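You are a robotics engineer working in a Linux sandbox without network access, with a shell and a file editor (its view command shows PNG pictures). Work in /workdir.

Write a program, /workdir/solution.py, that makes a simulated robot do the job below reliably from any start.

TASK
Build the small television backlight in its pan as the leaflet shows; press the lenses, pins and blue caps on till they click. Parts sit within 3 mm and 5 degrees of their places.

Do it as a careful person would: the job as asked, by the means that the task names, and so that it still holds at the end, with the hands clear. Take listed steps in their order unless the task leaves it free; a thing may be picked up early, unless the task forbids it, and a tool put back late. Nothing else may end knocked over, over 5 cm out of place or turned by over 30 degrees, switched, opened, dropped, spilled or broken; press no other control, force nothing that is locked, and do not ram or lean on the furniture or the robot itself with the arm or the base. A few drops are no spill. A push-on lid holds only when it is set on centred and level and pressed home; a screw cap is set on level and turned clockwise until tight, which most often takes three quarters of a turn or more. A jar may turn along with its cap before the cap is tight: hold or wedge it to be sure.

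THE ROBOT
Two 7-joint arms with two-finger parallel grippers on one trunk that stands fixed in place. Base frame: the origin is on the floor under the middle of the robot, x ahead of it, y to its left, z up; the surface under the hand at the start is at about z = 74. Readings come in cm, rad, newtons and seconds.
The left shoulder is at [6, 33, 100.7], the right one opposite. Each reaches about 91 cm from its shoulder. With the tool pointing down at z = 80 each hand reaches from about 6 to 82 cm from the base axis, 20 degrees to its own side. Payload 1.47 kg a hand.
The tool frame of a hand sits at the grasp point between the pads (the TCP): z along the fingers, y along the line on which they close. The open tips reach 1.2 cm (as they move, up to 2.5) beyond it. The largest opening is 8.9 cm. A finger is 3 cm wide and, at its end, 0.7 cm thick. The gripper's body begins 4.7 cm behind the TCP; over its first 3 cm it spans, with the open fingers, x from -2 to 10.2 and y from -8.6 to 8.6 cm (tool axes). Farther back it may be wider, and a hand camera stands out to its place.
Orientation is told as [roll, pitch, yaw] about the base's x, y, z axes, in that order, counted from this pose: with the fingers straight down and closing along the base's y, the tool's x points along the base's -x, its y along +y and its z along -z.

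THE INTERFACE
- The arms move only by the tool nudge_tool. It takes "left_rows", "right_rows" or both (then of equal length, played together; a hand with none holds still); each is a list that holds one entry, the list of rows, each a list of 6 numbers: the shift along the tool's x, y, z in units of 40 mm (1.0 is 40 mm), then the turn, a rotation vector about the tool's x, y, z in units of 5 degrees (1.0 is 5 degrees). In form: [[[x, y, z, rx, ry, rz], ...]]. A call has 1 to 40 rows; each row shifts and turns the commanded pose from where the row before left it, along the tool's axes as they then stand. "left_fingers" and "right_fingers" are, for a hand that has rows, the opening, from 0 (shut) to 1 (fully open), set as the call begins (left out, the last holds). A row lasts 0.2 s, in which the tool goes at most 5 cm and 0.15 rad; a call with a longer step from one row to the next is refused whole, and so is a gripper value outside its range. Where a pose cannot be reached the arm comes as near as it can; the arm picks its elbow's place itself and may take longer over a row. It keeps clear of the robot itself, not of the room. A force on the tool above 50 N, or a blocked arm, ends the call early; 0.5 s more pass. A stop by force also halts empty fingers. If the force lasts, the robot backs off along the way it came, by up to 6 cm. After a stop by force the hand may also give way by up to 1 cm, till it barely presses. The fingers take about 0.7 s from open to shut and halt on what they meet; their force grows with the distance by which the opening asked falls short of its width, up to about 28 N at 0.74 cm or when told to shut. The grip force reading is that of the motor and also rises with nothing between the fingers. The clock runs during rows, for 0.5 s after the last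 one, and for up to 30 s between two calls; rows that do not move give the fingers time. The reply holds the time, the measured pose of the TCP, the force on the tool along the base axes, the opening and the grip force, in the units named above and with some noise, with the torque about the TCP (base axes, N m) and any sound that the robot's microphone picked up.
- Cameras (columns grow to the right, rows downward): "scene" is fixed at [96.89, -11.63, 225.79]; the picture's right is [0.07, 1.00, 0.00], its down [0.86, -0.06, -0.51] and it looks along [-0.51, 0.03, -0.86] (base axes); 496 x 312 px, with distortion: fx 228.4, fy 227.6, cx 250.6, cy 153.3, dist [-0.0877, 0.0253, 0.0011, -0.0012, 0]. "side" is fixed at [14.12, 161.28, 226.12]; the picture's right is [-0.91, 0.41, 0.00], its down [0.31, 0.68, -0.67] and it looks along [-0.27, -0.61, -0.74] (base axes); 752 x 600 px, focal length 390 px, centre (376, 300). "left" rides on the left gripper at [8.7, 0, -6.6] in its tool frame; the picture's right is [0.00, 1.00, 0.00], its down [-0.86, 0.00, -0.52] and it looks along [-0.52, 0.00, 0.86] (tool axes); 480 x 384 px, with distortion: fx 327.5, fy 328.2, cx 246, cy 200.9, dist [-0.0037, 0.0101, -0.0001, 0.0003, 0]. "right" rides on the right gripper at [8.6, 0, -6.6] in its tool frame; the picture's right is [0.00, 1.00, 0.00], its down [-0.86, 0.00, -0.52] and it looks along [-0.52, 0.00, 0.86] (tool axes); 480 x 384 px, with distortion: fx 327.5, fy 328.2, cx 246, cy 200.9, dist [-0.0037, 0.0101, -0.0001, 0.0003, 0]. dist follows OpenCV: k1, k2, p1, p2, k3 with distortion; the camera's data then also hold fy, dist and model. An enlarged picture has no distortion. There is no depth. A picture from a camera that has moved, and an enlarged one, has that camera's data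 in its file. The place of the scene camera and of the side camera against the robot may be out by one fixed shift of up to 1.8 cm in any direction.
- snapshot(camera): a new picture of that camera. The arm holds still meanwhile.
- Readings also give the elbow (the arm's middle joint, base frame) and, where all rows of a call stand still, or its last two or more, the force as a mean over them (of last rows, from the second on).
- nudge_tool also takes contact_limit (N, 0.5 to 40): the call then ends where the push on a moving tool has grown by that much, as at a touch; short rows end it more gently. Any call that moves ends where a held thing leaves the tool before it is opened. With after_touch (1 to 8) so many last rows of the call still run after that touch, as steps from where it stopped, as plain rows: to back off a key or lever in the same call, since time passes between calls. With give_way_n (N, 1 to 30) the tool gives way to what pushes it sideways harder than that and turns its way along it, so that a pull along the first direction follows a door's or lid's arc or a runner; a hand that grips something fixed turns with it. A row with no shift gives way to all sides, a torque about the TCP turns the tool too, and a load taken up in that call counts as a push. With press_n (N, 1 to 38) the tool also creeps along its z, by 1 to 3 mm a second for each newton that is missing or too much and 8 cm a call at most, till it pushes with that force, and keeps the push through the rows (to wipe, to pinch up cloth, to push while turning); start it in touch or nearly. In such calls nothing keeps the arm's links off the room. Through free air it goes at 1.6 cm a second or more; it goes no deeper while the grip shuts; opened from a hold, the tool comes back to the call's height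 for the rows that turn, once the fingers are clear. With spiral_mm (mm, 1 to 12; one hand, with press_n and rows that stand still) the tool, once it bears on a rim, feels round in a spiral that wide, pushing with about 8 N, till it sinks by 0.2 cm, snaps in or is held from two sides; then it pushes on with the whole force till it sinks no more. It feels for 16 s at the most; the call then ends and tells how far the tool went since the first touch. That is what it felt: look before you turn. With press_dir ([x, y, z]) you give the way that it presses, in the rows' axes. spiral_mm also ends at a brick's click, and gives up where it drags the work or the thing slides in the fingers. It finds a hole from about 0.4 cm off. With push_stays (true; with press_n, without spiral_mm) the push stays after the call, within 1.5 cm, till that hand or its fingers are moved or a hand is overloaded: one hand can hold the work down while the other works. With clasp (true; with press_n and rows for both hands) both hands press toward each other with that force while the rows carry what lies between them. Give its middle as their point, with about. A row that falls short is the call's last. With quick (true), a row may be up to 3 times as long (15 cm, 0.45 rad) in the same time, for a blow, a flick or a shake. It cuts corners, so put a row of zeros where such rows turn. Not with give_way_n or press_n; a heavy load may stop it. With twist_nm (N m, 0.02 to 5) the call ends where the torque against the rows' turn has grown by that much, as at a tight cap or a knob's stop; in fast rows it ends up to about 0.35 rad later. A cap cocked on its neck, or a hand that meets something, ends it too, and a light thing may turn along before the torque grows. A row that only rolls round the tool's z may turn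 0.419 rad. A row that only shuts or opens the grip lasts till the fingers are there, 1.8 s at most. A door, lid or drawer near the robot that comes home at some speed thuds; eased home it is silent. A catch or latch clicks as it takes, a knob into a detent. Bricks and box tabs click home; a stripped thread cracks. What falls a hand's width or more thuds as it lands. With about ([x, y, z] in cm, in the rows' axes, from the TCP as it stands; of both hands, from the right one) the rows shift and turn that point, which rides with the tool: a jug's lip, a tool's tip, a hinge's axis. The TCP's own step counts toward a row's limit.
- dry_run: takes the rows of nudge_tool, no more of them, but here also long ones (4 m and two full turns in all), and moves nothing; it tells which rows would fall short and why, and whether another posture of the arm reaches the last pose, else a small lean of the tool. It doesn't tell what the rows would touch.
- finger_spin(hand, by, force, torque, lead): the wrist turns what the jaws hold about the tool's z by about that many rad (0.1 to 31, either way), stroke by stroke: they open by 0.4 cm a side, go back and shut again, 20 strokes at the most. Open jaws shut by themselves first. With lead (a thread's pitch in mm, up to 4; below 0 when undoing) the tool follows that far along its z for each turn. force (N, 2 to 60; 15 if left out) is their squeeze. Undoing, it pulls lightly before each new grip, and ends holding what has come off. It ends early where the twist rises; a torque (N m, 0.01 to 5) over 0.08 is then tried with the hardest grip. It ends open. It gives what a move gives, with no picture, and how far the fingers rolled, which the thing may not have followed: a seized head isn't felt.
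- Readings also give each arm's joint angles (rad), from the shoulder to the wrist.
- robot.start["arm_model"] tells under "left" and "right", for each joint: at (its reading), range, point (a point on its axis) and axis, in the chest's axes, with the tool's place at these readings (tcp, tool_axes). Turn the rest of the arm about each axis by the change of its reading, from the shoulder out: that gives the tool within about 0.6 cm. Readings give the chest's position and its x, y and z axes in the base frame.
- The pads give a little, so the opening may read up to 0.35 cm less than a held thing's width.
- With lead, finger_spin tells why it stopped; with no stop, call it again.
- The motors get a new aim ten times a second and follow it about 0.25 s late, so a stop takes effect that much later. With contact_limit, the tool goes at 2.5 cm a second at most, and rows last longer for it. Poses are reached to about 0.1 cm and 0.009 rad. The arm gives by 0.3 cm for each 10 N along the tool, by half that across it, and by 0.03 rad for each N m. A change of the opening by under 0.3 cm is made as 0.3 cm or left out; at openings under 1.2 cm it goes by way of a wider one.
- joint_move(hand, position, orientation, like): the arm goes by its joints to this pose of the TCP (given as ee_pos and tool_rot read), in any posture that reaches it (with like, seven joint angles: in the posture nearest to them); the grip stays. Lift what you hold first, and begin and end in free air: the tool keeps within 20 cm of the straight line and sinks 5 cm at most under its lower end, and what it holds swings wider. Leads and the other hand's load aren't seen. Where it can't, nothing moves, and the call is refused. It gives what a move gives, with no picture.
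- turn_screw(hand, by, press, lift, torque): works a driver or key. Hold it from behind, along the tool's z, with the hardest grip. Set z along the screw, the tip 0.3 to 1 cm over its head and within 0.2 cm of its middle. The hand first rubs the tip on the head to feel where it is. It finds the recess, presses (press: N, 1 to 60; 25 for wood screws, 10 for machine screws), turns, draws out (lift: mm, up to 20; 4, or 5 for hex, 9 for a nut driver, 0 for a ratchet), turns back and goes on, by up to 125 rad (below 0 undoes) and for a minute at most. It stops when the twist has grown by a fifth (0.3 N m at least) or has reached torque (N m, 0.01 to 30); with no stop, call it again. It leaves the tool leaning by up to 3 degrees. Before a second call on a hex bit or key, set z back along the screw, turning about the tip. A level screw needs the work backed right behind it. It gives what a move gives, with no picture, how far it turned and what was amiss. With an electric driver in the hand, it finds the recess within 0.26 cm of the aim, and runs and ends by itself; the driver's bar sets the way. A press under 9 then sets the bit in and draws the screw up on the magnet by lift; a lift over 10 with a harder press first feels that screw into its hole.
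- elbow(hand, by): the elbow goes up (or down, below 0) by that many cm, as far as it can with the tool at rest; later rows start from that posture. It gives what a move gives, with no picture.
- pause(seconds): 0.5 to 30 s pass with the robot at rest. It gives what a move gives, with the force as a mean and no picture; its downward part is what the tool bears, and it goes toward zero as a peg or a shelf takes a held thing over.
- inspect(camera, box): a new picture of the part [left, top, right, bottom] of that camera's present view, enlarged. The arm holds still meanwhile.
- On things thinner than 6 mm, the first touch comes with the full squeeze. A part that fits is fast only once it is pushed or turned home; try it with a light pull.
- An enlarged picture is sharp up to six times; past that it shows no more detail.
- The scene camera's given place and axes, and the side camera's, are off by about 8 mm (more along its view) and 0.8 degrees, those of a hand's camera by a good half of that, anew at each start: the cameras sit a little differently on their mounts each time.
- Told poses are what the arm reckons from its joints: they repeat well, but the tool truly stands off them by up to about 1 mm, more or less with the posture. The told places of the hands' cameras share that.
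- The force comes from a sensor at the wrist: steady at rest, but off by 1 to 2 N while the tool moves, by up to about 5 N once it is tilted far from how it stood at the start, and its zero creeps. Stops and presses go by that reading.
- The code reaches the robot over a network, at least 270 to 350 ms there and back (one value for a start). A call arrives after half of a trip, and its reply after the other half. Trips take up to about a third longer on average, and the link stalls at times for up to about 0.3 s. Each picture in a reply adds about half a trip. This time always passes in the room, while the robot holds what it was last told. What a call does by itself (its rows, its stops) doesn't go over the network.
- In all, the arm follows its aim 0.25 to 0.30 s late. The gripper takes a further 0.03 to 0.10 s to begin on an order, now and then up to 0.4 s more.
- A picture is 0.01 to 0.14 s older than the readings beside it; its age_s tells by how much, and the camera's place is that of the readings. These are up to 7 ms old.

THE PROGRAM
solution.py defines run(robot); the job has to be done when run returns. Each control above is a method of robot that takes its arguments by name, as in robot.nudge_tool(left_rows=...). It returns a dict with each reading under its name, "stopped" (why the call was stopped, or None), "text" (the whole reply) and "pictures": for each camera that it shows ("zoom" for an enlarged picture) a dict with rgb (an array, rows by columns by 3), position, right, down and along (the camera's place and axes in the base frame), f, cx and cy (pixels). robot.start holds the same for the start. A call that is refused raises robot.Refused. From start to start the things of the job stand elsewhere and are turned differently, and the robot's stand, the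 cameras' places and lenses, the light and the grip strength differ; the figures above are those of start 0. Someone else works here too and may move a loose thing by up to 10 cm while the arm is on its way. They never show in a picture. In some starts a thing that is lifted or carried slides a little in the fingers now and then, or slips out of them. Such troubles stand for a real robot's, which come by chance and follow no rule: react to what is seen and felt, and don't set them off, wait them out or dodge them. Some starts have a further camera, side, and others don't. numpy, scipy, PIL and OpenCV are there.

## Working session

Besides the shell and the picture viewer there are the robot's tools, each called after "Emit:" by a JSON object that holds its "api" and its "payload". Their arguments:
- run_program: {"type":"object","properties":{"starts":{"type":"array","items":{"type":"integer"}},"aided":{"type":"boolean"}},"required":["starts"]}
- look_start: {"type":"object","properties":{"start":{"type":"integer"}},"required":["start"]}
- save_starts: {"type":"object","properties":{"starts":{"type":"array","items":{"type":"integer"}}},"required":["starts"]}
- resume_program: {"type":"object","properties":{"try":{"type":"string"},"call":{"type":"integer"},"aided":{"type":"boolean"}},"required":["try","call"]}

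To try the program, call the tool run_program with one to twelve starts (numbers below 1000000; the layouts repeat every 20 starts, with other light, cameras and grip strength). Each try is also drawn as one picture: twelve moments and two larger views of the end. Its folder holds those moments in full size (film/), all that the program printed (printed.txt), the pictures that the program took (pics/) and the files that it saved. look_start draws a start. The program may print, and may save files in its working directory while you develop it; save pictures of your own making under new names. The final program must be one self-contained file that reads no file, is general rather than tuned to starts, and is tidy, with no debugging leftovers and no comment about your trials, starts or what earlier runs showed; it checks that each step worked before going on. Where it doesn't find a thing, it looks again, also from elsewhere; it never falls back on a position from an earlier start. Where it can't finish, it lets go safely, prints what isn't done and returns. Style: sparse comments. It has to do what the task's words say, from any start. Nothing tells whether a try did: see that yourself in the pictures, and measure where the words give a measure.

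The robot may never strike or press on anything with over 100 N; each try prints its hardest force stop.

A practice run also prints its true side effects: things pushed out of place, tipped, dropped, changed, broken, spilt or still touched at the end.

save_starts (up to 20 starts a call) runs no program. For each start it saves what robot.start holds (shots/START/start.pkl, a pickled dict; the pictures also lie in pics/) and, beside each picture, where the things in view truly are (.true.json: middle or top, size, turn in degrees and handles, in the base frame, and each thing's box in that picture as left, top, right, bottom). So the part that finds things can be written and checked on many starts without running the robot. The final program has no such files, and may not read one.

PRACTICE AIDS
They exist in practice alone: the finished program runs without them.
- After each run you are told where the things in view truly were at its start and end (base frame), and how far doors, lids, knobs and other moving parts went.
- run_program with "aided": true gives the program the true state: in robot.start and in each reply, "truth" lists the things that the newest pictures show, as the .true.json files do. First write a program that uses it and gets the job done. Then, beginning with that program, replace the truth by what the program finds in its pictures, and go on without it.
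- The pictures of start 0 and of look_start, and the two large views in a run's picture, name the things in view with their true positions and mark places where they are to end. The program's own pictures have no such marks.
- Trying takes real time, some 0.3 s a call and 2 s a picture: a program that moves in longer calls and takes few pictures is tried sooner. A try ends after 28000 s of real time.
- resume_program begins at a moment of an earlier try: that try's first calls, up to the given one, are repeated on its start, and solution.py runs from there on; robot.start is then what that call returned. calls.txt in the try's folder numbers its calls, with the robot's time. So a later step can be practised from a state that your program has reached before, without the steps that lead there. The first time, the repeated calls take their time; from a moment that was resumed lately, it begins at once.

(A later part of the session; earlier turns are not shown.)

```bash
cd /workdir && cat src/34_grasps.py
```

```text
class Grasp:
    """A way to hold a thing: the tool's pose in the thing's axes, the opening on it and the opening before.

    The fingers may stop short by give; those of a thin grasp bear on the ground as they close."""

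    def __init__(self, cost, pose, width, spare=0.7, give=0.0, use="fit", thin=False):
        self.cost, self.pose, self.width, self.wide = cost, pose, width, width + spare
        self.give, self.use, self.thin = give, use, thin


def pinch(rot, grip, avoid, edge=0, margin=0.1):
    """The pose of the fingertips whose pads best cover grip and keep off avoid; edge moves them to one side."""
    middle = grip.mean(0)
    grip, avoid = (grip - middle) @ rot, (avoid - middle) @ rot
    x = np.arange(-3.0, 3.0, 0.04)[:, None]
    tip = np.where(np.abs(avoid[:, 0] - x) < 1.5 + margin, avoid[:, 2] - margin, 9.0).min(1)
    tip = np.minimum(tip, grip[:, 2].max() + 0.7)
    depth = np.minimum(1.5 - np.abs(grip[:, 0] - x), tip[:, None] - grip[:, 2])
    cover = np.clip(depth, -0.05, 0.4).mean(1)
    k = np.argmax(cover - (0.5 if edge else 0.002) * np.abs(x[:, 0] - edge))
    return Pose(middle + rot @ vec(x[k, 0], 0, tip[k]), rot), cover[k]


def behind_tips(pose, width):
    return pose.shifted(-tip_at(width) * pose.axis)


def by_corner(point, rot, tilt, width):
    """The tool pose that has the lowest corner of the fingertips at the point."""
    return Pose(point - rot @ vec(-1.5 * np.sign(tilt), 0, tip_at(width)), rot)


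def strip_grasps():
    """Askew, the fingers only hold a strip that has air under it. One that lies on its face is turned end over end."""
    slants = [(skew, 0) for skew in (0, -13, 13, -26, 26)] + [(0, roll) for roll in (-9, 9, -18, 18, -28, 28)]
    for end, tilt, (skew, roll), u in itertools.product((0, 180), (29, 22, 15, 37, 45, 54, -15, -28), slants, np.arange(-4.2, 4.9, 1.0)):
        depth = 0.55 if skew else 0.2 + 0.9 * np.tan(np.radians(abs(roll)))
        pose = lying(0, 0, 0, end) @ Pose(rot=rot_x(roll)) @ by_corner(vec(u, 0, -depth), aim(skew, tilt), tilt, 1.8)
        cost = abs(tilt - 29) / 14 + abs(skew) / 6 + abs(roll) / 20 + ((u + 2.2) / 2.0) ** 2 * (1 if u < -2 else 0.5)
        extra = 1.8 / np.cos(np.radians(skew)) - 1.8 + 1.5 * np.sin(np.radians(abs(skew)))
        for spare in (0.9, 0.45):
            how = dict(width=1.8, spare=extra + spare, give=0.1 if skew else 0.33, thin=not skew)
            yield Grasp(cost + 0.6 / spare, pose, use="shift" if roll else "fit", **how)
            if tilt < -20 and 3 < u < 4 and not skew and abs(roll) < 10:
                yield Grasp(abs(roll) / 5 + 0.6 / spare, OVERTURN @ pose, use="turn", **how)
            yield Grasp(cost + 0.6 / spare, OVERTURN @ pose, use="shift", **how)


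def frame_grasps():
    """The best ones have a corner hole right under the camera."""
    places = [(u, -6.6, 0) for u in (0, -2.5, 2.5, -4.5, 4.5, -7, 7)] + [(10.6, v, 90) for v in (0, -2.5, 2.5)]
    for half, (u, v, way), end, tilt, roll in itertools.product((0, 180), places, (0, 180), (0, 12, 25, 38), (0, -12, 12)):
        pose = by_corner(vec(u, v, 0.2), aim(way + end, tilt, roll), tilt, 1.6)
        pose = pose.shifted(-1.3 * np.sign(tilt) * flat(pose.R[:, 0]))
        ahead = (6.6 if way else 10.6) - (v if way else u) * (-1 if end else 1)
        cost = tilt / 25 + abs(roll) / 3 + way / 30 + min(abs(ahead - 6.1) / 1.5, 3)
        yield Grasp(cost, lying(0, 0, 0, half) @ pose, 1.6, 1.2, 0.1)


def diffuser_grasps():
    tab = np.array([(u, 0, 0.1) for u in np.arange(11.7, 13.3, 0.2)])
    avoid = np.array([(11.5, 0, z) for z in np.arange(-2, 0.3, 0.1)] + [(u, 0, -1.2) for u in np.arange(8, 18, 0.1)])
    for half, end, tilt, roll in itertools.product((0, 180), (0, 180), (0, 15, 30, 42), (0, -10, 10, -20, 20)):
        pose = pinch(aim(end, tilt, roll), tab, avoid)[0]
        yield Grasp(tilt / 25 + abs(roll) / 3 + end / 360, lying(0, 0, 0, half) @ behind_tips(pose, 2.4), 2.4, 1.2)
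    for half, end, tilt, skew in itertools.product((0, 180), (0, 180), (30, 45), (-30, -15, 15, 30)):
        pose = by_corner(vec(12.6, 0, -0.5), aim(end + skew, tilt), tilt, 2.4)
        yield Grasp(abs(skew) / 5, lying(0, 0, 0, half) @ pose, 2.4, 1.6, use="shift")
    for half in (0, 180):
        yield Grasp(8, lying(0, 0, 0, half) @ by_corner(vec(11.6, 0, -0.2), aim(0, 8), 8, 2.4), 2.4, 1.2, 0.33, thin=True)


def reflector_grasps():
    places = [(u, -5.85, 0) for u in (0, -2, 2, -4, 4, -6, 6)] + [(9.85, v, 90) for v in (0, -2, 2)]
    for half, (u, v, way), end, tilt in itertools.product((0, 180), places, (0, 180), (0, 15, 30, 42)):
        wall = Pose((u, v, 1.78), rot_z(way) @ rot_x(26))
        pose = wall @ by_corner(vec(0, 0, -0.7 - tilt / 60), aim(end, tilt), tilt, 0.5)
        yield Grasp(tilt / 12 + (np.hypot(u, v) - 5.85) / 3, lying(0, 0, 0, half) @ pose, 0.1, 1.3)


# For each round kind: the stretches (from, to, radius) by which it can be gripped, the best first, and the
# height that the pads must stay above when it goes in.
WAISTS = {LENS: ([(0.05, 0.58, 0.88)], 0.02), CAP: ([(0.15, 1.05, 0.65)], 0.15),
          PIN: ([(0.4, 1.05, 0.42), (0.02, 0.11, 0.7), (-0.35, -0.1, 0.2)], 0.13)}
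# The leans at which it rests, each with the leans from which it settles there.
RESTS = {LENS: [(0, 0, 45), (90, 80, 97), (180, 140, 180)], CAP: [(0, 0, 33), (90, 60, 122), (180, 147, 180)],
         PIN: [(38.5, 32, 46), (106, 62, 150), (180, 151, 180)]}
# The tilt at which the tool sets down a part that it turns.
STROKES = {LENS: 75, CAP: 66, PIN: 66, STRIP: 84}


def ground_line(kind, rot, down):
    """Points along the plane on which the turned part would stand if this way were down."""
    reach = np.max(kind.solid[::7] @ rot.T @ down)
    return reach * down + np.outer(np.arange(-5, 5, 0.05), np.cross(EY, down))


@functools.lru_cache(None)
def round_pinch(kind, lean, tilt, skew, waist, use, edge):
    """For a part that leans toward the camera's side: a tool pose in its axes, the opening, the cover and the give."""
    low, high, radius = WAISTS[kind][0][waist]
    if abs(skew) == 90:
        low = high = radius = kind.middle[2]
    rot, tool = rot_z(skew) @ rot_y(lean), aim(0, tilt)
    avoid = [ground_line(kind, rot, -UP)]
    if kind is PIN:
        points = kind.solid[np.hypot(kind.solid[:, 0], kind.solid[:, 1]) > radius + 0.1] @ rot.T
        avoid.append(points[np.abs(points[:, 1]) > radius - 0.05])
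    if use == "fit":
        avoid.append(rot @ (WAISTS[kind][1] * UP) + np.outer(np.arange(-5, 5, 0.05), rot[:, 0]))
    elif use == "turn":
        avoid.append(ground_line(kind, rot, rot_y(STROKES[kind] - tilt) @ -UP))
    grip = np.outer(np.linspace(low, high, 7), rot[:, 2])
    pose, cover = pinch(tool, grip, np.vstack(avoid), edge)
    risen = pose.inv()(grip - np.arange(0.0, 0.65, 0.05)[:, None, None] * UP)
    held = np.any((np.abs(risen[..., 0]) < 1.42) & (risen[..., 2] < -0.08), axis=1)
    give = min(0.05 * np.argmin(np.r_[held[1:], False]), 0.25 if kind is PIN else 0.6)
    return Pose(rot=rot.T) @ behind_tips(pose, 2 * radius), 2 * radius, cover, give


def round_use(kind, lean, tilt):
    """What a square grip is good for, and its cost; the part leans toward the camera's side."""
    if -8 <= tilt + lean <= 50:
        best = 15 if kind is LENS else 25
        return "fit", abs(tilt - best) / 40 + abs(tilt + lean - best) / 25
    if any(lean - (STROKES[kind] - tilt) <= high and rest < lean - 25 for rest, _, high in RESTS[kind]):
        return "turn", abs(tilt) / 25
    return "shift", abs(tilt - 25) / 25


def round_grasps(kind, lean):
    """The grasps of a part at the origin that leans toward x."""
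    level = lean % 180 == 0
    turns = [(az, 1) for az in range(0, 360, 10)] if level else [(0, 1), (0, -1)]
    skews = (0,) if level else (0, -15, 15, -30, 30) + (-90, 90) * (kind is not PIN and 70 < lean < 110)
    for (az, side), tilt, skew, waist in itertools.product(turns, (25, 15, 32, 39, 46, 54, 7, 0, -8, -18, -30), skews,
                                                           range(len(WAISTS[kind][0]))):
        stance = Pose(rot=rot_z(az) @ rot_y(lean) @ rot_z(90 - 90 * side))
        use, cost = round_use(kind, side * lean, tilt)
        if use == "fit" and (waist or skew) or use == "turn" and (abs(skew) > 20 or waist and lean < 150):
            use, cost = "shift", abs(tilt - 25) / 25
        slant = abs(wrap(skew, 90))
        for edge in (0, -1.1, 1.1):
            tool, width, cover, give = round_pinch(kind, side * lean, tilt, skew, waist, use, edge)
            ways = [(1.0, 0), (0.5, 0)] + [(1.0, -14), (1.0, 14)] * (use == "shift" and not edge)
            for spare, roll in ways if cover > 0.06 else ():
                rolled = tool @ Pose((0, 0, 2.5), rot_x(roll)) @ Pose((0, 0, -2.5))
                yield Grasp(cost + 6 * (0.4 - cover) + slant / 8 + abs(roll) / 5 + waist + 0.7 / spare + abs(edge),
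                            stance @ rolled, width, spare + slant / 25, give, use)


@functools.lru_cache(40)
def all_grasps(kind, lean):
    """The grasps of a kind, and their poses stacked."""
    fixed = {STRIP: strip_grasps, FRAME: frame_grasps, DIFFUSER: diffuser_grasps, REFLECTOR: reflector_grasps}
    grasps = list(round_grasps(kind, lean) if kind.round else fixed[kind]())
    return grasps, *stack([g.pose for g in grasps])


def footing(thing, pan):
    """The axes in which the thing's grasps are told, and the lean of a round one."""
    if not thing.kind.round:
        return thing.pose, 0
    lean = round(angle(thing.pose.axis, UP))
    if min(lean, 180 - lean) < 12:
        return lying(*thing.pose.p, pan.yaw), 180 * (lean > 90)
    return lying(*thing.pose.p, heading(thing.pose.axis)), lean


def stack(poses):
    return np.array([p.p for p in poses]), np.array([p.R for p in poses])


# For each kind: its seats in the pan, how far above its seat it first meets anything, how far above it may
# be let go, and how far the fingers open to let go.
SEATS = {STRIP: ([lying(u, 0, BED, 90) for u in BEDS], 0.6, 0.15, 0.8),
         LENS: ([lying(u, v, BED + 0.16) for u, v in LEDS], 0.2, 0.1, 0.8),
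         REFLECTOR: ([lying(0, 0, BED + 0.16)], 1.9, 1.8, 0.9),
         PIN: ([lying(u, v, SOCKET + 0.01) for u, v in SOCKETS], 0.55, 0.1, 0.8),
         DIFFUSER: ([lying(0, 0, RIM)], POST_TOP - RIM, 0.1, 0.8),
         FRAME: ([lying(0, 0, RIM + 0.2)], POST_TOP - RIM - 0.2, 0.2, 0.8),
         CAP: ([lying(u, v, RIM + 1.1) for u, v in POSTS], POST_TOP - RIM - 1.1, 0.1, 0.8)}


def plan_seat(arm, heights, pan, kind, hold, width, seats):
    """The easiest (cost, seat, turn about it) for a part that sits at hold in the tool's axes, or None."""
    turns = range(0, 360, 12) if kind.round else (0, 180)
    options = [(seat, yaw) for seat in seats for yaw in turns]
    back = hold.inv()
    p, rot = stack([pan @ seat @ lying(0, 0, 0, yaw) for seat, yaw in options])
    p, rot = p + rot @ back.p, rot @ back.R
    costs = arm.strain(p, rot) + np.where((rot[:, 2, 2] < -0.55) & (rot[:, 2, 0] > -0.5), 0, np.inf)
    if kind is LENS:
        costs += 1.5 * (np.abs(rot[:, :, 1] @ pan.R[:, 0]) > 0.88)
    for k in np.argsort(costs)[:40]:
        if np.isfinite(costs[k]):
            gap = arm.clearance(heights, Pose(p[k], rot[k]), width, width + SEATS[kind][3])
            if gap > -SEATS[kind][2]:
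                return costs[k] - 2 * min(gap, 0), *options[k]
    return None


def lookout(arm, heights, target):
    """The tool pose over the load's seat from which the camera sees past the load."""
    kind = arm.load.kind
    tool = target.shifted((SEATS[kind][1] + 2.2) * UP) @ arm.hold.inv()
    ahead, aside = unit(flat(tool.R[:, 0])), unit(flat(tool.R[:, 1]))
    if kind is STRIP:
        crossed = [lying(*target.p, spin) @ Pose(-target.p) @ tool for spin in (-40, 40, -25, 25)]
        swings = vec(*[abs(wrap(attitude(pose.R)[0] - attitude(arm.goal.R)[0])) for pose in crossed])
        tool = crossed[np.argmin(arm.strain(*stack(crossed)) + swings / 60 + vec(0, 0, 1, 1))]
        return tool.shifted(np.clip(0.8 - arm.clearance(heights, tool, arm.width, arm.width), 0, 3) * UP)
    if kind is FRAME:
        return tool.shifted(2.0 * aside * np.sign(aside @ (arm.shoulder - tool.p)))
    return tool.shifted((8.0 if kind is DIFFUSER and arm.hold.p[0] > 3 else -2.0) * ahead)


def ways_out(heights, thing):
    """How much of a strip is under other things (all, if one lies on it) and the shifts that free it, the shortest first."""
    under = thing.pose(slab(5.1, 0.9, 0.0)[::11])
    over = heights.at(under) - under[:, 2]
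    covered = over > 0.65
    if np.mean(covered & (over < 1.35)) > 0.004:
        return 1.0, []
    own, ways = Heights(np.zeros_like(heights.z), [thing]) if covered.any() else None, []
    for way in range(0, 360, 15) if covered.any() else ():
        shifts = np.outer(np.arange(0.3, 7.0, 0.3), rot_z(thing.pose.yaw + way) @ EX)
        trail = under + shifts[:, None]
        rise = heights.at(trail) - under[:, 2]
        blocked = np.maximum.accumulate(np.mean((rise > 0.3) & (own.close[cells(trail)] == 0), axis=1) > 0.004)
        free = np.flatnonzero(~blocked[2:] & np.all(rise[:-2] < 0.65, axis=1))
        ways += list(shifts[free[:1] + 2])
    return covered.mean(), sorted(ways, key=norm)


def plan_pick(arms, heights, thing, pan, seats, present=None):
    """The easiest (cost, arm, grasp) for the thing, or None; present is an (arm, tool pose) to keep near to.

    Without seats the thing is only to be moved."""
    kind, (axes, lean) = thing.kind, footing(thing, pan)
    covered, ways = ways_out(heights, thing) if kind is STRIP else (0.0, [])
    if covered > (0.45 if ways else 0.03):
        return None
    grasps, p, rot = all_grasps(kind, lean)
    p, rot = axes(p), axes.R @ rot
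    patience = 0.6 ** len(thing.missed)
    detour = {"fit": 0.0, "turn": 8.0 * patience, "shift": 16.0 * patience} if seats else {"fit": 0.0, "turn": 0.0, "shift": 2.0}
    own = np.array([g.cost + detour[g.use] + 8 * g.thin * abs(r[2, 1]) for g, r in zip(grasps, rot)])
    own[(rot[:, 2, 2] > -0.55) | (rot[:, 2, 0] < -0.6)] = np.inf
    unlike = lambda tool: np.linalg.norm(p - tool.p, axis=1) + 3 * np.linalg.norm(rot - tool.R, axis=(1, 2))
    for tool in thing.missed:
        own += 5 * np.exp(-unlike(tool) / 2.5)
    best, onward = None, {}
    for arm in arms:
        costs = own + arm.strain(p, rot)
        if present:
            costs += 0.3 * np.minimum(unlike(present[1]), 4) if arm is present[0] else 1.5
        for k in np.argsort(costs)[:4000]:
            if costs[k] >= (best[0] if best else np.inf):
                break
            grasp, tool = copy.copy(grasps[k]), Pose(p[k], rot[k])
            gap = arm.clearance(heights, tool, grasp.width, grasp.wide)
            if gap < -grasp.give:
                continue
            grasp.pose = thing.pose.inv() @ tool
            cost = costs[k] - 6 * min(gap, 0) - 40 * min(gap + 0.22, 0)
            if grasp.use == "fit" and seats:
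                key = (arm.side, *np.round(rot[k, 2], 2)) if kind.round else (arm.side, *np.round(grasp.pose.p, 2))
                if key not in onward:
                    onward[key] = plan_seat(arm, heights, pan, kind, grasp.pose.inv(), grasp.width, seats)
                cost += onward[key][0] if onward[key] else detour["shift"]
            if not best or cost < best[0]:
                best = cost, arm, grasp
    return best


def fallen(kind, pose):
    """How a part that is let go at this pose comes to lie: a strip that stands on its end topples."""
    if kind is not STRIP or abs(pose.R[2, 0]) < 0.7:
        return pose
    up = pose.R[:, 0] * np.sign(pose.R[2, 0])
    return lying(*(pose.p - 5.1 * up + 5.1 * unit(flat(up))), heading(up))


def rest_stances(arm):
    """The (cost, tilt, roll) with which the tool can set its load down."""
    kind, hold = arm.load.kind, arm.hold
    face_down = not kind.round and (arm.origin @ hold).axis[2] < 0
    _, tilt, roll = attitude(arm.origin.R if kind.round else rot_x(180 * face_down) @ hold.R.T)
    if arm.grasp.use != "turn":
        return [(0.0, tilt, roll)]
    if kind is STRIP:
        return [(0.0, STROKES[kind], 0), (20.0, tilt, roll)]
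    lean = lambda t: angle(aim(0, t) @ hold.axis, UP)
    return [(0.1 * abs(lean(t) - rest) + 0.15 * max(t - 70, 0), t, 0) for t in range(30, 77, 2) for rest, low, high in RESTS[kind]
            if low <= lean(t) <= high and rest < lean(tilt) - 25] + [(20.0, tilt, roll)]


def plan_rest(arm, helper, bench, spared):
    """The tool pose at which to set the load down, well away from the spared things and handy for the helper."""
    kind, hold, heights = arm.load.kind, arm.hold, bench.heights(arm.load)
    small = kind.round or kind is STRIP
    taken = (heights.z > bench.table + 0.01) | swell((Heights(bench.level, spared).z > bench.table).astype(np.uint8), 2.5 if small else 0.5)
    top = bench.top if small else swell(bench.top, 2.0)
    room = cv2.distanceTransform(top & (1 - taken), cv2.DIST_L2, 5) * CELL
    spots = grid(1.5, 0.0).reshape(-1, 3)
    spots = spots[(room[cells(spots)] > 2.0) & (np.linalg.norm(spots - flat(helper.shoulder), axis=1) < 76)]
    away = np.degrees(np.arctan2(*(spots - helper.shoulder)[:, 1::-1].T))
    far = np.linalg.norm(spots - flat(helper.shoulder), axis=1)
    handy = 0.3 * np.maximum(np.abs(far - 56) - 7, 0) + 0.02 * np.linalg.norm(spots - flat(arm.goal.p), axis=1)
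    p, rot, costs = [], [], []
    for (cost, tilt, roll), az in itertools.product(rest_stances(arm), range(0, 360, 15)):
        r = aim(az, tilt, roll)
        held = Pose(rot=r) @ hold
        part = fallen(kind, held)
        middle = flat(part(kind.middle))
        least = room[cells(spots[:, None] + part(kind.solid[::len(kind.solid) // (40 if kind.round else 300) + 1]) - middle)].min(1)
        own = cost + handy + np.where(least > 0.4, 0.8 * np.maximum(3.5 - least, 0) ** 2, np.inf)
        if kind.round and 20 < angle(part.axis, UP) < 160:
            own += 0.06 * np.maximum(np.abs(wrap(heading(part.axis) - away)) - 80, 0)
        elif kind is STRIP and part.axis[2] < 0:
            own += 0.1 * np.maximum(45 - np.abs(wrap(part.yaw - away, 180)), 0)
        p.append(spots - middle + (bench.table - held(kind.outside)[:, 2].min()) * UP)
        rot.append(np.broadcast_to(r, (len(spots), 3, 3)))
        costs.append(own)
    p, rot, costs = np.vstack(p), np.vstack(rot), np.concatenate(costs)
    costs += arm.strain(p, rot)
    for k in np.argsort(costs)[:3000]:
        if np.isfinite(costs[k]) and arm.clearance(heights, Pose(p[k], rot[k]), arm.width, arm.width + 1.2) > (-0.35 if kind.round else -0.9):
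            return Pose(p[k], rot[k])
    return arm.origin


def sweep(middle, shift, spin):
    """The steps of a shift along the bench with a spin about the middle."""
    count = max(2, int(norm(shift) / 0.4 + abs(spin) / 4))
    return [lying(*(middle + t * shift), t * spin) @ Pose(-middle) for t in np.arange(1, count + 1) / count]


def plan_slide(arms, heights, thing, steps, spin):
    """An (arm, tool pose, opening) with which the fingertips can take the thing through the steps, or None."""
    pose, middle, width = thing.pose, thing.middle, 7.6 if spin else 0.0
    if thing.kind is STRIP:
        points = [pose((u, 0, 0.16 * (pose.axis[2] > 0))) for u in ((0,) if spin else (0, -1.2, 1.2, -4, 4))]
    else:
        top = vec(*middle[:2], pose(thing.kind.underside)[:, 2].max() - 0.3 * (thing.kind is PIN))
        points = [top + lead * unit(steps[-1](middle) - middle) for lead in ((-0.35, 0, 0.35) if abs(pose.axis[2]) > 0.9 else (0,))]
    turns = (-90, 90) if spin else (0, -20, 20, -40, 40, -60, 60, -80, 80, -100, 100)
    for point, tilt, turned, arm in itertools.product(points, (20, 12, 32, -12, 39, 46, 5, 55, 64), turns, arms):
        tool = by_corner(point, aim(turned + (pose.yaw if spin else arm.bearing(middle)), tilt), tilt, width)
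        way = [tool] + [step @ tool for step in steps[::-3]]
        if arm.strain(*stack(way)).max() < 2.5 and all(arm.clearance(heights, p, width, width) > 0.05 for p in way):
            return arm, tool, width
    return None


def hindrance(arms, heights, thing):
    """How far out and how hemmed in a thing lies."""
    middle = thing.middle
    about = thing.pose(slab(6.0, 3.0, 0.0)[::37]) if thing.kind is STRIP else middle + disc(2.6, 0.0)[::13]
    far = min(norm(flat(middle - arm.shoulder)) for arm in arms)
    return 0.8 * max(far - 64, 0) + 25 * np.mean(np.clip(heights.at(about) - middle[2], 0, 1))


def plan_drag(arms, bench, thing, seats):
    """The drag (cost, steps, arm, tool pose, opening) to where the thing is the easiest to take, or None."""
    kind, pose, heights, top = thing.kind, thing.pose, bench.heights(thing), bench.top
    if kind is STRIP:
        under = pose(slab(4.9, 0.7, 0.0 if pose.axis[2] > 0 else 0.3)[::23])
        moves = [(d, 0) for d in (2.5, 4, 7, 11, 16)] + [(d, spin) for d in (2, 4, 7) for spin in (-25, 25, -40, 40, -60, 60)]
    else:
        under, moves = pose(kind.middle + 0.8 * (kind.underside - kind.middle)), [(0.7, 0), (1.3, 0), (2.4, 0), (4, 0), (7, 0)]
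    efforts = sorted((0.4 * distance + 4 / distance + abs(spin) / 12, distance, spin) for distance, spin in moves)
    best, yaw = None, pose.yaw if kind is STRIP else bench.pan.pose.yaw
    for (effort, distance, spin), way in itertools.product(efforts, range(0, 360, 30 if kind is STRIP else 15)):
        if best and effort + 2 > best[0] or distance * abs(np.sin(np.radians(way))) > 7.1:
            continue
        steps = sweep(thing.middle, rot_z(yaw + way) @ EX * distance, spin)
        trail = np.array([step(under) for step in steps])
        ground = heights.at(trail)
        ceiling = np.minimum(np.minimum.accumulate(ground), under[:, 2] + 0.1) + 0.12
        base, there = ground[-1].max(), steps[-1] @ pose
        if np.all(ground[1:] < ceiling[1:]) and top[cells(trail)].all() and np.mean(ground[-1] > base - 0.15) > 0.8:
            level = lying(*there.p[:2], base, there.yaw) @ (Pose() if there.axis[2] > 0 else Pose(0.14 * UP) @ OVERTURN)
            there = Thing(kind, resting(kind, there.R, there(kind.middle), base) if kind.round else level)
            plan = plan_pick(arms, heights, there, bench.pan.pose, seats)
            cost = effort + (plan[0] if plan else 40 + hindrance(arms, heights, there))
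            cost += sum(10 * np.exp(-norm(flat(there.middle - p)) / 2) for p in thing.stops)
            slide = (not best or cost < best[0]) and plan_slide(arms, heights, thing, steps, spin)
            best = (cost, steps, *slide) if slide else best
    return best
```

```bash
cd /workdir && cat src/42_measure.py; cat dev/p_dev.py
```

```text
def has_hole(views, pose):
    """Whether the end of a cap that shows best is its open one, and which end that is (0 or 1)."""
    ends = [(view, end) for view in views for end in (0, 1)]
    view, end = max(ends, key=lambda e: (2 * e[1] - 1) * pose.axis @ unit(e[0].pose.p - pose.p))
    inner, outer = [tint([view], pose(ring(0, 0, 1.19 * end, r)[:, :3]), vec(0.2, 0.4, 0.4)) for r in (0.17, 0.48)]
    return np.nanmedian(outer) - np.nanmean(inner) > 0.15, end


def remeasure(thing, heights, doubt=0.0):
    """The thing's pose in its close views, or None if it isn't where it was; doubt lets a poorer match pass."""
    kind, views, pose = thing.kind, thing.views, thing.pose
    if kind.round:
        return remeasure_round(views, kind, pose, heights, doubt)
    if kind is STRIP:
        return remeasure_strip(views, pose, heights)
    found = fit(views, kind.shape, pose, (0.5, 0.5, 0.1, 0.5, 0.5, 2), (1.0, 0.4, 0.15, 0.1))
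    print("      large", round(found.score, 2), found.p, angle(found.axis, UP))  # DEV
    found = levelled(views, kind, kind.shape, found, heights)
    return found if found.score > 0.45 else None


def bearing_height(heights, kind, pose):
    """The height of what a round part rests on."""
    points = pose(exposed(kind, pose.R).solid[::9])
    levels = np.percentile(heights.at(points), (25, 50, 75), method="nearest")
    return float(min(levels, key=lambda z: abs(z - points[:, 2].min())))


def remeasure_round(views, kind, pose, heights, doubt):
    middle = pose(exposed(kind, pose.R).middle)
    for view in views:
        view.hidden |= heights.shade(view, middle[2] + 0.45)
    shown = lambda view: np.mean(view.holds(view.project(pose(kind.solid[::9]))))
    views = [view for view in sorted(views[::-1], key=lambda v: -round(shown(v), 1)) if shown(view) > 0.4] or views
    found = None
    for shift in np.vstack([np.zeros(3), ring(0, 0, 0, 0.7, n=6)[:, :3]]):
        if found is None or found.score < 0.62:
            other = fit_round(views, kind, middle + shift, bearing_height(heights, kind, pose.shifted(shift)), pose)
            found = other if found is None or other.score > found.score else found
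    lean = min(RESTS[kind], key=lambda rest: abs(rest[0] - angle(found.axis, UP)))[0]
    rested = resting(kind, rot_z(heading(found.axis)) @ rot_y(lean), found(kind.middle), bearing_height(heights, kind, found))
    rested = fit(views, exposed(kind, rested.R).shape, rested, (0.1, 0.1, 0.03, 0, 0, 5), (0.2, 0.1), 120)
    rested.score = likeness(views, kind, rested)
    print("      round", round(found.score, 2), round(angle(found.axis, UP)), round(rested.score, 2), found(kind.middle), rested(kind.middle))  # DEV
    found = rested if rested.score > found.score - 0.04 else found
    if found.score < (0.56 if kind is LENS else 0.48) - doubt:
        return None
    if kind is CAP:
        hole, end = has_hole(views, found)
        if hole == bool(end):
            return found @ Pose(1.19 * UP, rot_x(180))
    return found


def remeasure_strip(views, pose, heights):
    for view in views:
        view.hidden |= heights.shade(view, pose(STRIP.hull)[:, 2].max() + 0.2)
    pose = pose if pose.axis[2] > 0 else overturned(pose)
    starts = [pose] + [Pose(pose.p + dz * UP, aim_strip(pose) @ rot_x(roll)) for dz in (-0.6, 0, 0.6) for roll in (-25, 0, 25)]
    starts += [pose @ Pose(u * EX) for u in (-1.2, 1.2)]
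    fits = [fit(views, STRIP_FRONT, start, (0.3, 0.3, 0.3, 7, 7, 2), (0.6, 0.3, 0.15, 0.08), 300) for start in starts]
    found = max(fits, key=lambda f: f.score + 0.1 * lit(views, f))
    print("      strip", round(found.score, 2), lit(views, found), found.p, angle(found.axis, UP))  # DEV
    if shows_back(views, found):
        found = fit(views, STRIP_BACK, found, (0.1, 0.1, 0.2, 5, 2, 1), (0.3, 0.15, 0.08), 300)
        print("      back", round(found.score, 2), found.p, angle(found.axis, UP))  # DEV
        return grounded(overturned(levelled(views, STRIP, STRIP_BACK, found, heights, 0.14)), heights) if found.score > 0.5 else None
    found = levelled(views, STRIP, STRIP_FRONT, found, heights)
    return grounded(found, heights) if found.score > (0.72, 0.5, 0.35)[lit(views, found)] else None


def grounded(pose, heights):
    """A strip's pose, raised or lowered a little so that it bears on what is under it."""
    points = pose(STRIP.outside)
    gaps = points[:, 2] - heights.at(points)
    gaps = np.sort(gaps[gaps > -0.35])
    if len(gaps) > 50 and gaps[4] < 0.45:
        print("      grounded", round(gaps[4], 2))  # DEV
        pose.p[2] -= gaps[4]
    return pose


def levelled(views, kind, shape, pose, heights, gap=0.0):
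    """The pose lying level, this gap over what is under it, if that suits the views about as well."""
    bases = set(gap + np.percentile(heights.at(pose(kind.underside)), (20, 60, 94), method="nearest"))
    fits = [fit(views, shape, lying(*pose.p[:2], z, pose.yaw), (0.2, 0.2, 0, 0, 0, 1), (0.5, 0.2, 0.08), 300)
            for z in bases if abs(z - pose.p[2]) < 0.7]
    best = max(fits, key=lambda f: f.score, default=pose)
    print("      level", round(best.score, 2), best.p)  # DEV
    if best.score > pose.score - 0.08:
        return best
    if angle(pose.axis, UP) < 4 and abs(best.p[2] - pose.p[2]) < 0.25:
        pose.p[2], pose.R = best.p[2], rot_z(pose.yaw)
    return pose


def aim_strip(pose):
    """The strip's axes without its roll about its length."""
    along = pose.R[:, 0]
    return rot_z(heading(along)) @ rot_y(angle(along, UP) - 90)


def landmarks(bench):
    """The edges by which the pan is placed, as far as it is built."""
    fitted = lambda kind: [t for t in bench.all(kind) if t.seat is not None]
    if fitted(FRAME):
        return Shape(moved(FRAME.shape.rows, fitted(FRAME)[0].seat))
    if fitted(DIFFUSER):
        return Shape(moved(DIFFUSER.shape.rows, fitted(DIFFUSER)[0].seat))
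    if fitted(REFLECTOR):
        return Shape(loop(oblong(11.27, 7.27), RIM), *[ring(u, v, SOCKET, 0.21, -1, 16) for u, v in SOCKETS])
    covered = [t.seat.p[0] for t in fitted(STRIP)]
    return Shape(RIM_EDGES, BED_EDGES[[all(abs(u - c) > 1.2 for c in covered) for u in BED_EDGES[:, 0]]])


def moved(rows, pose):
    return np.c_[pose(rows[:, :3]), rows[:, 3:6] @ pose.R.T, rows[:, 6], rows[:, 7:] @ pose.R.T]


def shroud(view, kind, pose):
    """Leaves out of the view what the part hides."""
    bars = [((-11.4, v - 0.8), (11.4, v + 0.8)) for v in (-6.6, 6.6)] + [((u - 0.8, -7.4), (u + 0.8, 7.4)) for u in (-10.6, 10.6)]
    plates = [((-11.1, -7.1), (11.1, 7.1)), ((-13.3, -1.2), (13.3, 1.2))]
    low, high = kind.hull.min(0), kind.hull.max(0)
    for a, b in {FRAME: bars, DIFFUSER: plates}.get(kind, [(low[:2], high[:2])]):
        points = pose(box_points(vec(*a, low[2]), vec(*b, high[2]), 1.0))
        ahead = points[(points - view.pose.p) @ view.pose.axis > 1.0]
        if len(ahead):
            view.cover(ahead)


def measure_hold(view, kind, hold):
    """How the part sits in the hand: as it was taken, unless another pose suits the view clearly better."""
    wide = {LENS: (0.3, 0.04, 0.05, 0, 0, 0), STRIP: (0.4, 0.15, 0.4, 4, 8, 3)}.get(kind, (0.3, 0.04, 0.3, 1, 10, 1) if kind.round else (0.4, 0.3, 0.3, 3, 3, 2))
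    held = kind.shape
    if kind is STRIP:
        held = STRIP_FRONT if (view.tool @ hold).axis[2] > 0 else Shape(moved(STRIP_BACK.rows, OVERTURN))
    elif kind in (LENS, CAP):
        held = Shape(held.edges((view.tool @ hold).inv()(view.pose.p)))
    loose = fit([view], held, hold, wide, (0.7, 0.35, 0.15, 0.07), axes=view.tool)
    level = Pose(view.tool.p)
    start = level.inv() @ view.tool @ hold
    firm = fit([view], held, start, (0.1, 0.1, 0, 0, 0, 0 if kind.round else 1), (0.3, 0.15, 0.07), axes=level)
    print("      hold firm %.2f" % firm.score, firm.p - start.p, round(wrap(firm.yaw - start.yaw), 2), "loose %.2f" % loose.score, view.tool.R @ (loose.p - hold.p), np.degrees(rotvec_of(loose.R @ hold.R.T)))  # DEV
    return loose if loose.score > firm.score + 0.09 else view.tool.inv() @ level @ firm


def measure_pan(views, bench, turning=1.0):
    leeway = (0.3, 0.3, 0.05, 0.1 * turning, 0.1 * turning, turning)
    return fit(views, landmarks(bench), bench.pan.pose, leeway, (0.9, 0.4, 0.2, 0.1))


def measure_seat(view, bench, kind, seat):
    """The seat as placed by what lies right at it."""
    if kind is LENS:
        strip = min((t.seat for t in bench.all(STRIP)), key=lambda s: norm(s.p - (bench.pan.pose.inv() @ seat).p))
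        marks = moved(STRIP.shape.rows, seat.inv() @ bench.pan.pose @ strip)
        marks = np.vstack([marks[np.abs(marks[:, 1]) < 3], ring(0, 0, 0.1, 0.245, 0, 30)])
    elif kind is PIN:
        marks = ring(0, 0, 0, 0.21, -1, 24)
    else:
        return seat
    found = fit([view], Shape(marks), seat, (0.08, 0.08, 0, 0, 0, 0), (0.25, 0.1))
    print("      seat %.2f" % found.score, found.p - seat.p)  # DEV
    return found if found.score > 0.4 else seat
import pickle, os, time, traceback
np.set_printoptions(precision=2, suppress=True, linewidth=200)
PATIENCE, MINUTES = 10, 70
KINDS = {k.name: k for k in list(COUNTS) + [BLOCK]}


class Proxy:
    def __init__(self, robot):
        self._r, self.n, self.start, self.Refused, self.k, self.cams = robot, 0, robot.start, robot.Refused, 0, []

    def __getattr__(self, name):
        def call(**kw):
            self.n += 1
            self.t0 = self.__dict__.get("t0", time.time())
            if time.time() - self.t0 > 60 * MINUTES or self.n > self.__dict__.get("n0", 0) + 1700:
                raise SystemError("dev time cap")
            r = getattr(self._r, name)(**kw)
            if name in ("snapshot", "inspect"):
                self.k += 1
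                self.truth = r.get("truth")
                print(f"         (pic {self.k} call {self.n})")
            else:
                more = [l for l in r["text"].splitlines() if not l.startswith(("left_", "right_", "chest ", "time:", "stops so far")) and "joints allow" not in l and "changed by as much" not in l and l.strip()]
                if more:
                    print(f"         ({name} {self.n}: {more})"[:400])
            return r
        return call


P2 = lambda p: None if p is None else (p.p, p.R)
Q2 = lambda t: None if t is None else Pose(*t)


def checkpoint(self):
    b = self.bench
    if any(a.load for a in self.arms):
        return
    state = dict(n=self.robot.n, things=[(t.kind.name, P2(t.pose), P2(t.seat), t.tries, [P2(m) for m in t.missed]) for t in b.things],
                 maps=(b.table, b.bare, b.covered, b.ground.astype(np.float16)), busy=self.busy and self.busy.side, start=self.start0,
                 arms=[(P2(a.fix), P2(a.goal), P2(a.at), a.width, a.asked, a.joints) for a in self.arms])
    import gzip
    pickle.dump(state, gzip.open(f"state_{self.robot.n}.pkl", "wb", 1))
    self.idle = getattr(self, "idle", 0) + 1 if getattr(self, "done", -1) == sum(t.seat is not None for t in b.things) else 0
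    self.done = sum(t.seat is not None for t in b.things)
    if self.idle >= PATIENCE:
        raise SystemError("dev abort")
    print(f"## checkpoint {self.robot.n} t {max(a.reply.get('time', 0) for a in self.arms):.0f} done {self.done}")


Job.checkpoint = checkpoint
_picture = Arm.picture


def picture(self, *a, **k):
    v = _picture(self, *a, **k)
    v.k = self.robot.k
    self.robot.cams.append((self.robot.k, self.side, P2(v.pose), P2(v.tool), v.f, v.c, v.dist, self.width))
    pickle.dump(self.robot.cams, open("cams.pkl", "wb"))
    return v


Arm.picture = picture
_remeasure, MEASURED, JOB = remeasure, [], []
NAMES = dict(lens="round lens", pin="support pin", cap="blue push cap", strip="strip")


def true_near(kind, p):
    truth = [t for t in JOB[0].robot.__dict__.get("truth") or [] if NAMES.get(kind.name, kind.name) in t["name"] and "centre" in t]
    t = min(truth, key=lambda t: norm(np.array(t["centre"]) - p), default=None)
    return t and (t["centre"], t.get("tilt"), t.get("yaw"))


def remeasure(thing, heights, *more):
    found, t = _remeasure(thing, heights, *more), true_near(thing.kind, thing.middle)
    MEASURED.append((thing.kind.name, [v.k for v in thing.views], P2(thing.pose), P2(found), t,
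                     [(o.kind.name, P2(o.pose)) for o in JOB[0].bench.things if o is not thing]))
    pickle.dump(MEASURED, open("measured.pkl", "wb"))
    if t and (found is None or norm(found(thing.kind.middle) - t[0]) > 0.25 or abs(angle(found.axis, UP) - t[1]) > 12):
        print("      TRUE", t)
    return found


_search = Crew.search


def search(self, kind, about=None):
    ok = _search(self, kind, about)
    if ok and self.robot.__dict__.get("truth"):
        t = self.bench.all(kind)[-1]
        true = true_near(kind, t.middle)
        if not true or norm(t.middle - true[0]) > 0.7:
            print("      TRUE?", true, about is not None and true_near(kind, about))
    return ok


Crew.search = search
_play, DROPS = Arm.play, {}


def play(self, poses, width=None, rest=0, **options):
    poses = list(poses)
    rng = DROPS.setdefault("rng", np.random.default_rng(int(1e4 * abs(self.shoulder.sum() + self.mount.p.sum())) + self.robot.n))
    if self.load and len(poses) > 5 and not options and DROPS.get(self.load.kind.name, 0) > 0 and rng.random() < DROPS.get("p", 0.4):
        DROPS[self.load.kind.name] -= 1
        _play(self, poses[:rng.integers(len(poses) // 2, len(poses) + 1)])
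        print("   DEV DROP at", self.at(self.hold.p))
        _play(self, [], width=self.width + 1.2, rest=3)
        _play(self, [], width=0, rest=3)
        self.dropped = True
        return False
    return _play(self, poses, width, rest, **options)


Arm.play = play


def restore(robot, path):
    import gzip
    s = pickle.load(gzip.open(path, "rb"))
    robot.start, robot.n, robot.n0 = s["start"], s["n"], s["n"]
    job = Job(robot)
    b = job.bench
    b.table, b.bare, b.covered, ground = s["maps"]
    b.level[:] = b.table
    b.ground = np.where(ground > b.table + 0.2, ground, b.table).astype(np.float32)
    for name, pose, seat, tries, missed in s["things"]:
        t = Thing(KINDS[name], Q2(pose))
        t.seat, t.tries, t.missed = Q2(seat), tries, [Q2(m) for m in missed]
        b.things.append(t)
    for a, (fix, goal, at, a.width, a.asked, a.joints) in zip(job.arms, s["arms"]):
        a.fix, a.goal, a.at, a.calibrated = Q2(fix), Q2(goal), Q2(at), True
        if a.side == s["busy"]:
            job.busy = a
    job.start0 = s["start"]
    return job


def run(robot):
    robot = Proxy(robot)
    if RESUME:
        job = restore(robot, RESUME)
        JOB.append(job)
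    else:
        job = Job(robot)
        JOB.append(job)
        job.start0 = {k: v for k, v in robot.start.items() if k != "truth"}
        job.start0["pictures"] = {k: robot.start["pictures"][k] for k in ("left", "right")}
        job.survey()
        print([(t.kind.name, t.pose.p.round(1).tolist()) for t in job.bench.things if t.kind in (STRIP, PIN, CAP)], {k.name: job.bench.missing(k) for k in COUNTS if job.bench.missing(k)})
        job.checkpoint()
    try:
        for kind in STEPS:
            if kind.name in ONLY or not ONLY:
                if kind is DIFFUSER and job.free_seats(kind):
                    job.clear_rim()
                if not job.install(kind):
                    break
        job.park()
    except SystemError as e:
        print(e)
    except Exception:
        print(traceback.format_exc())
    print("\n" * 3 + " " * 2600 + "END", {k.name: len(job.free_seats(k)) for k in STEPS if job.free_seats(k)})
```

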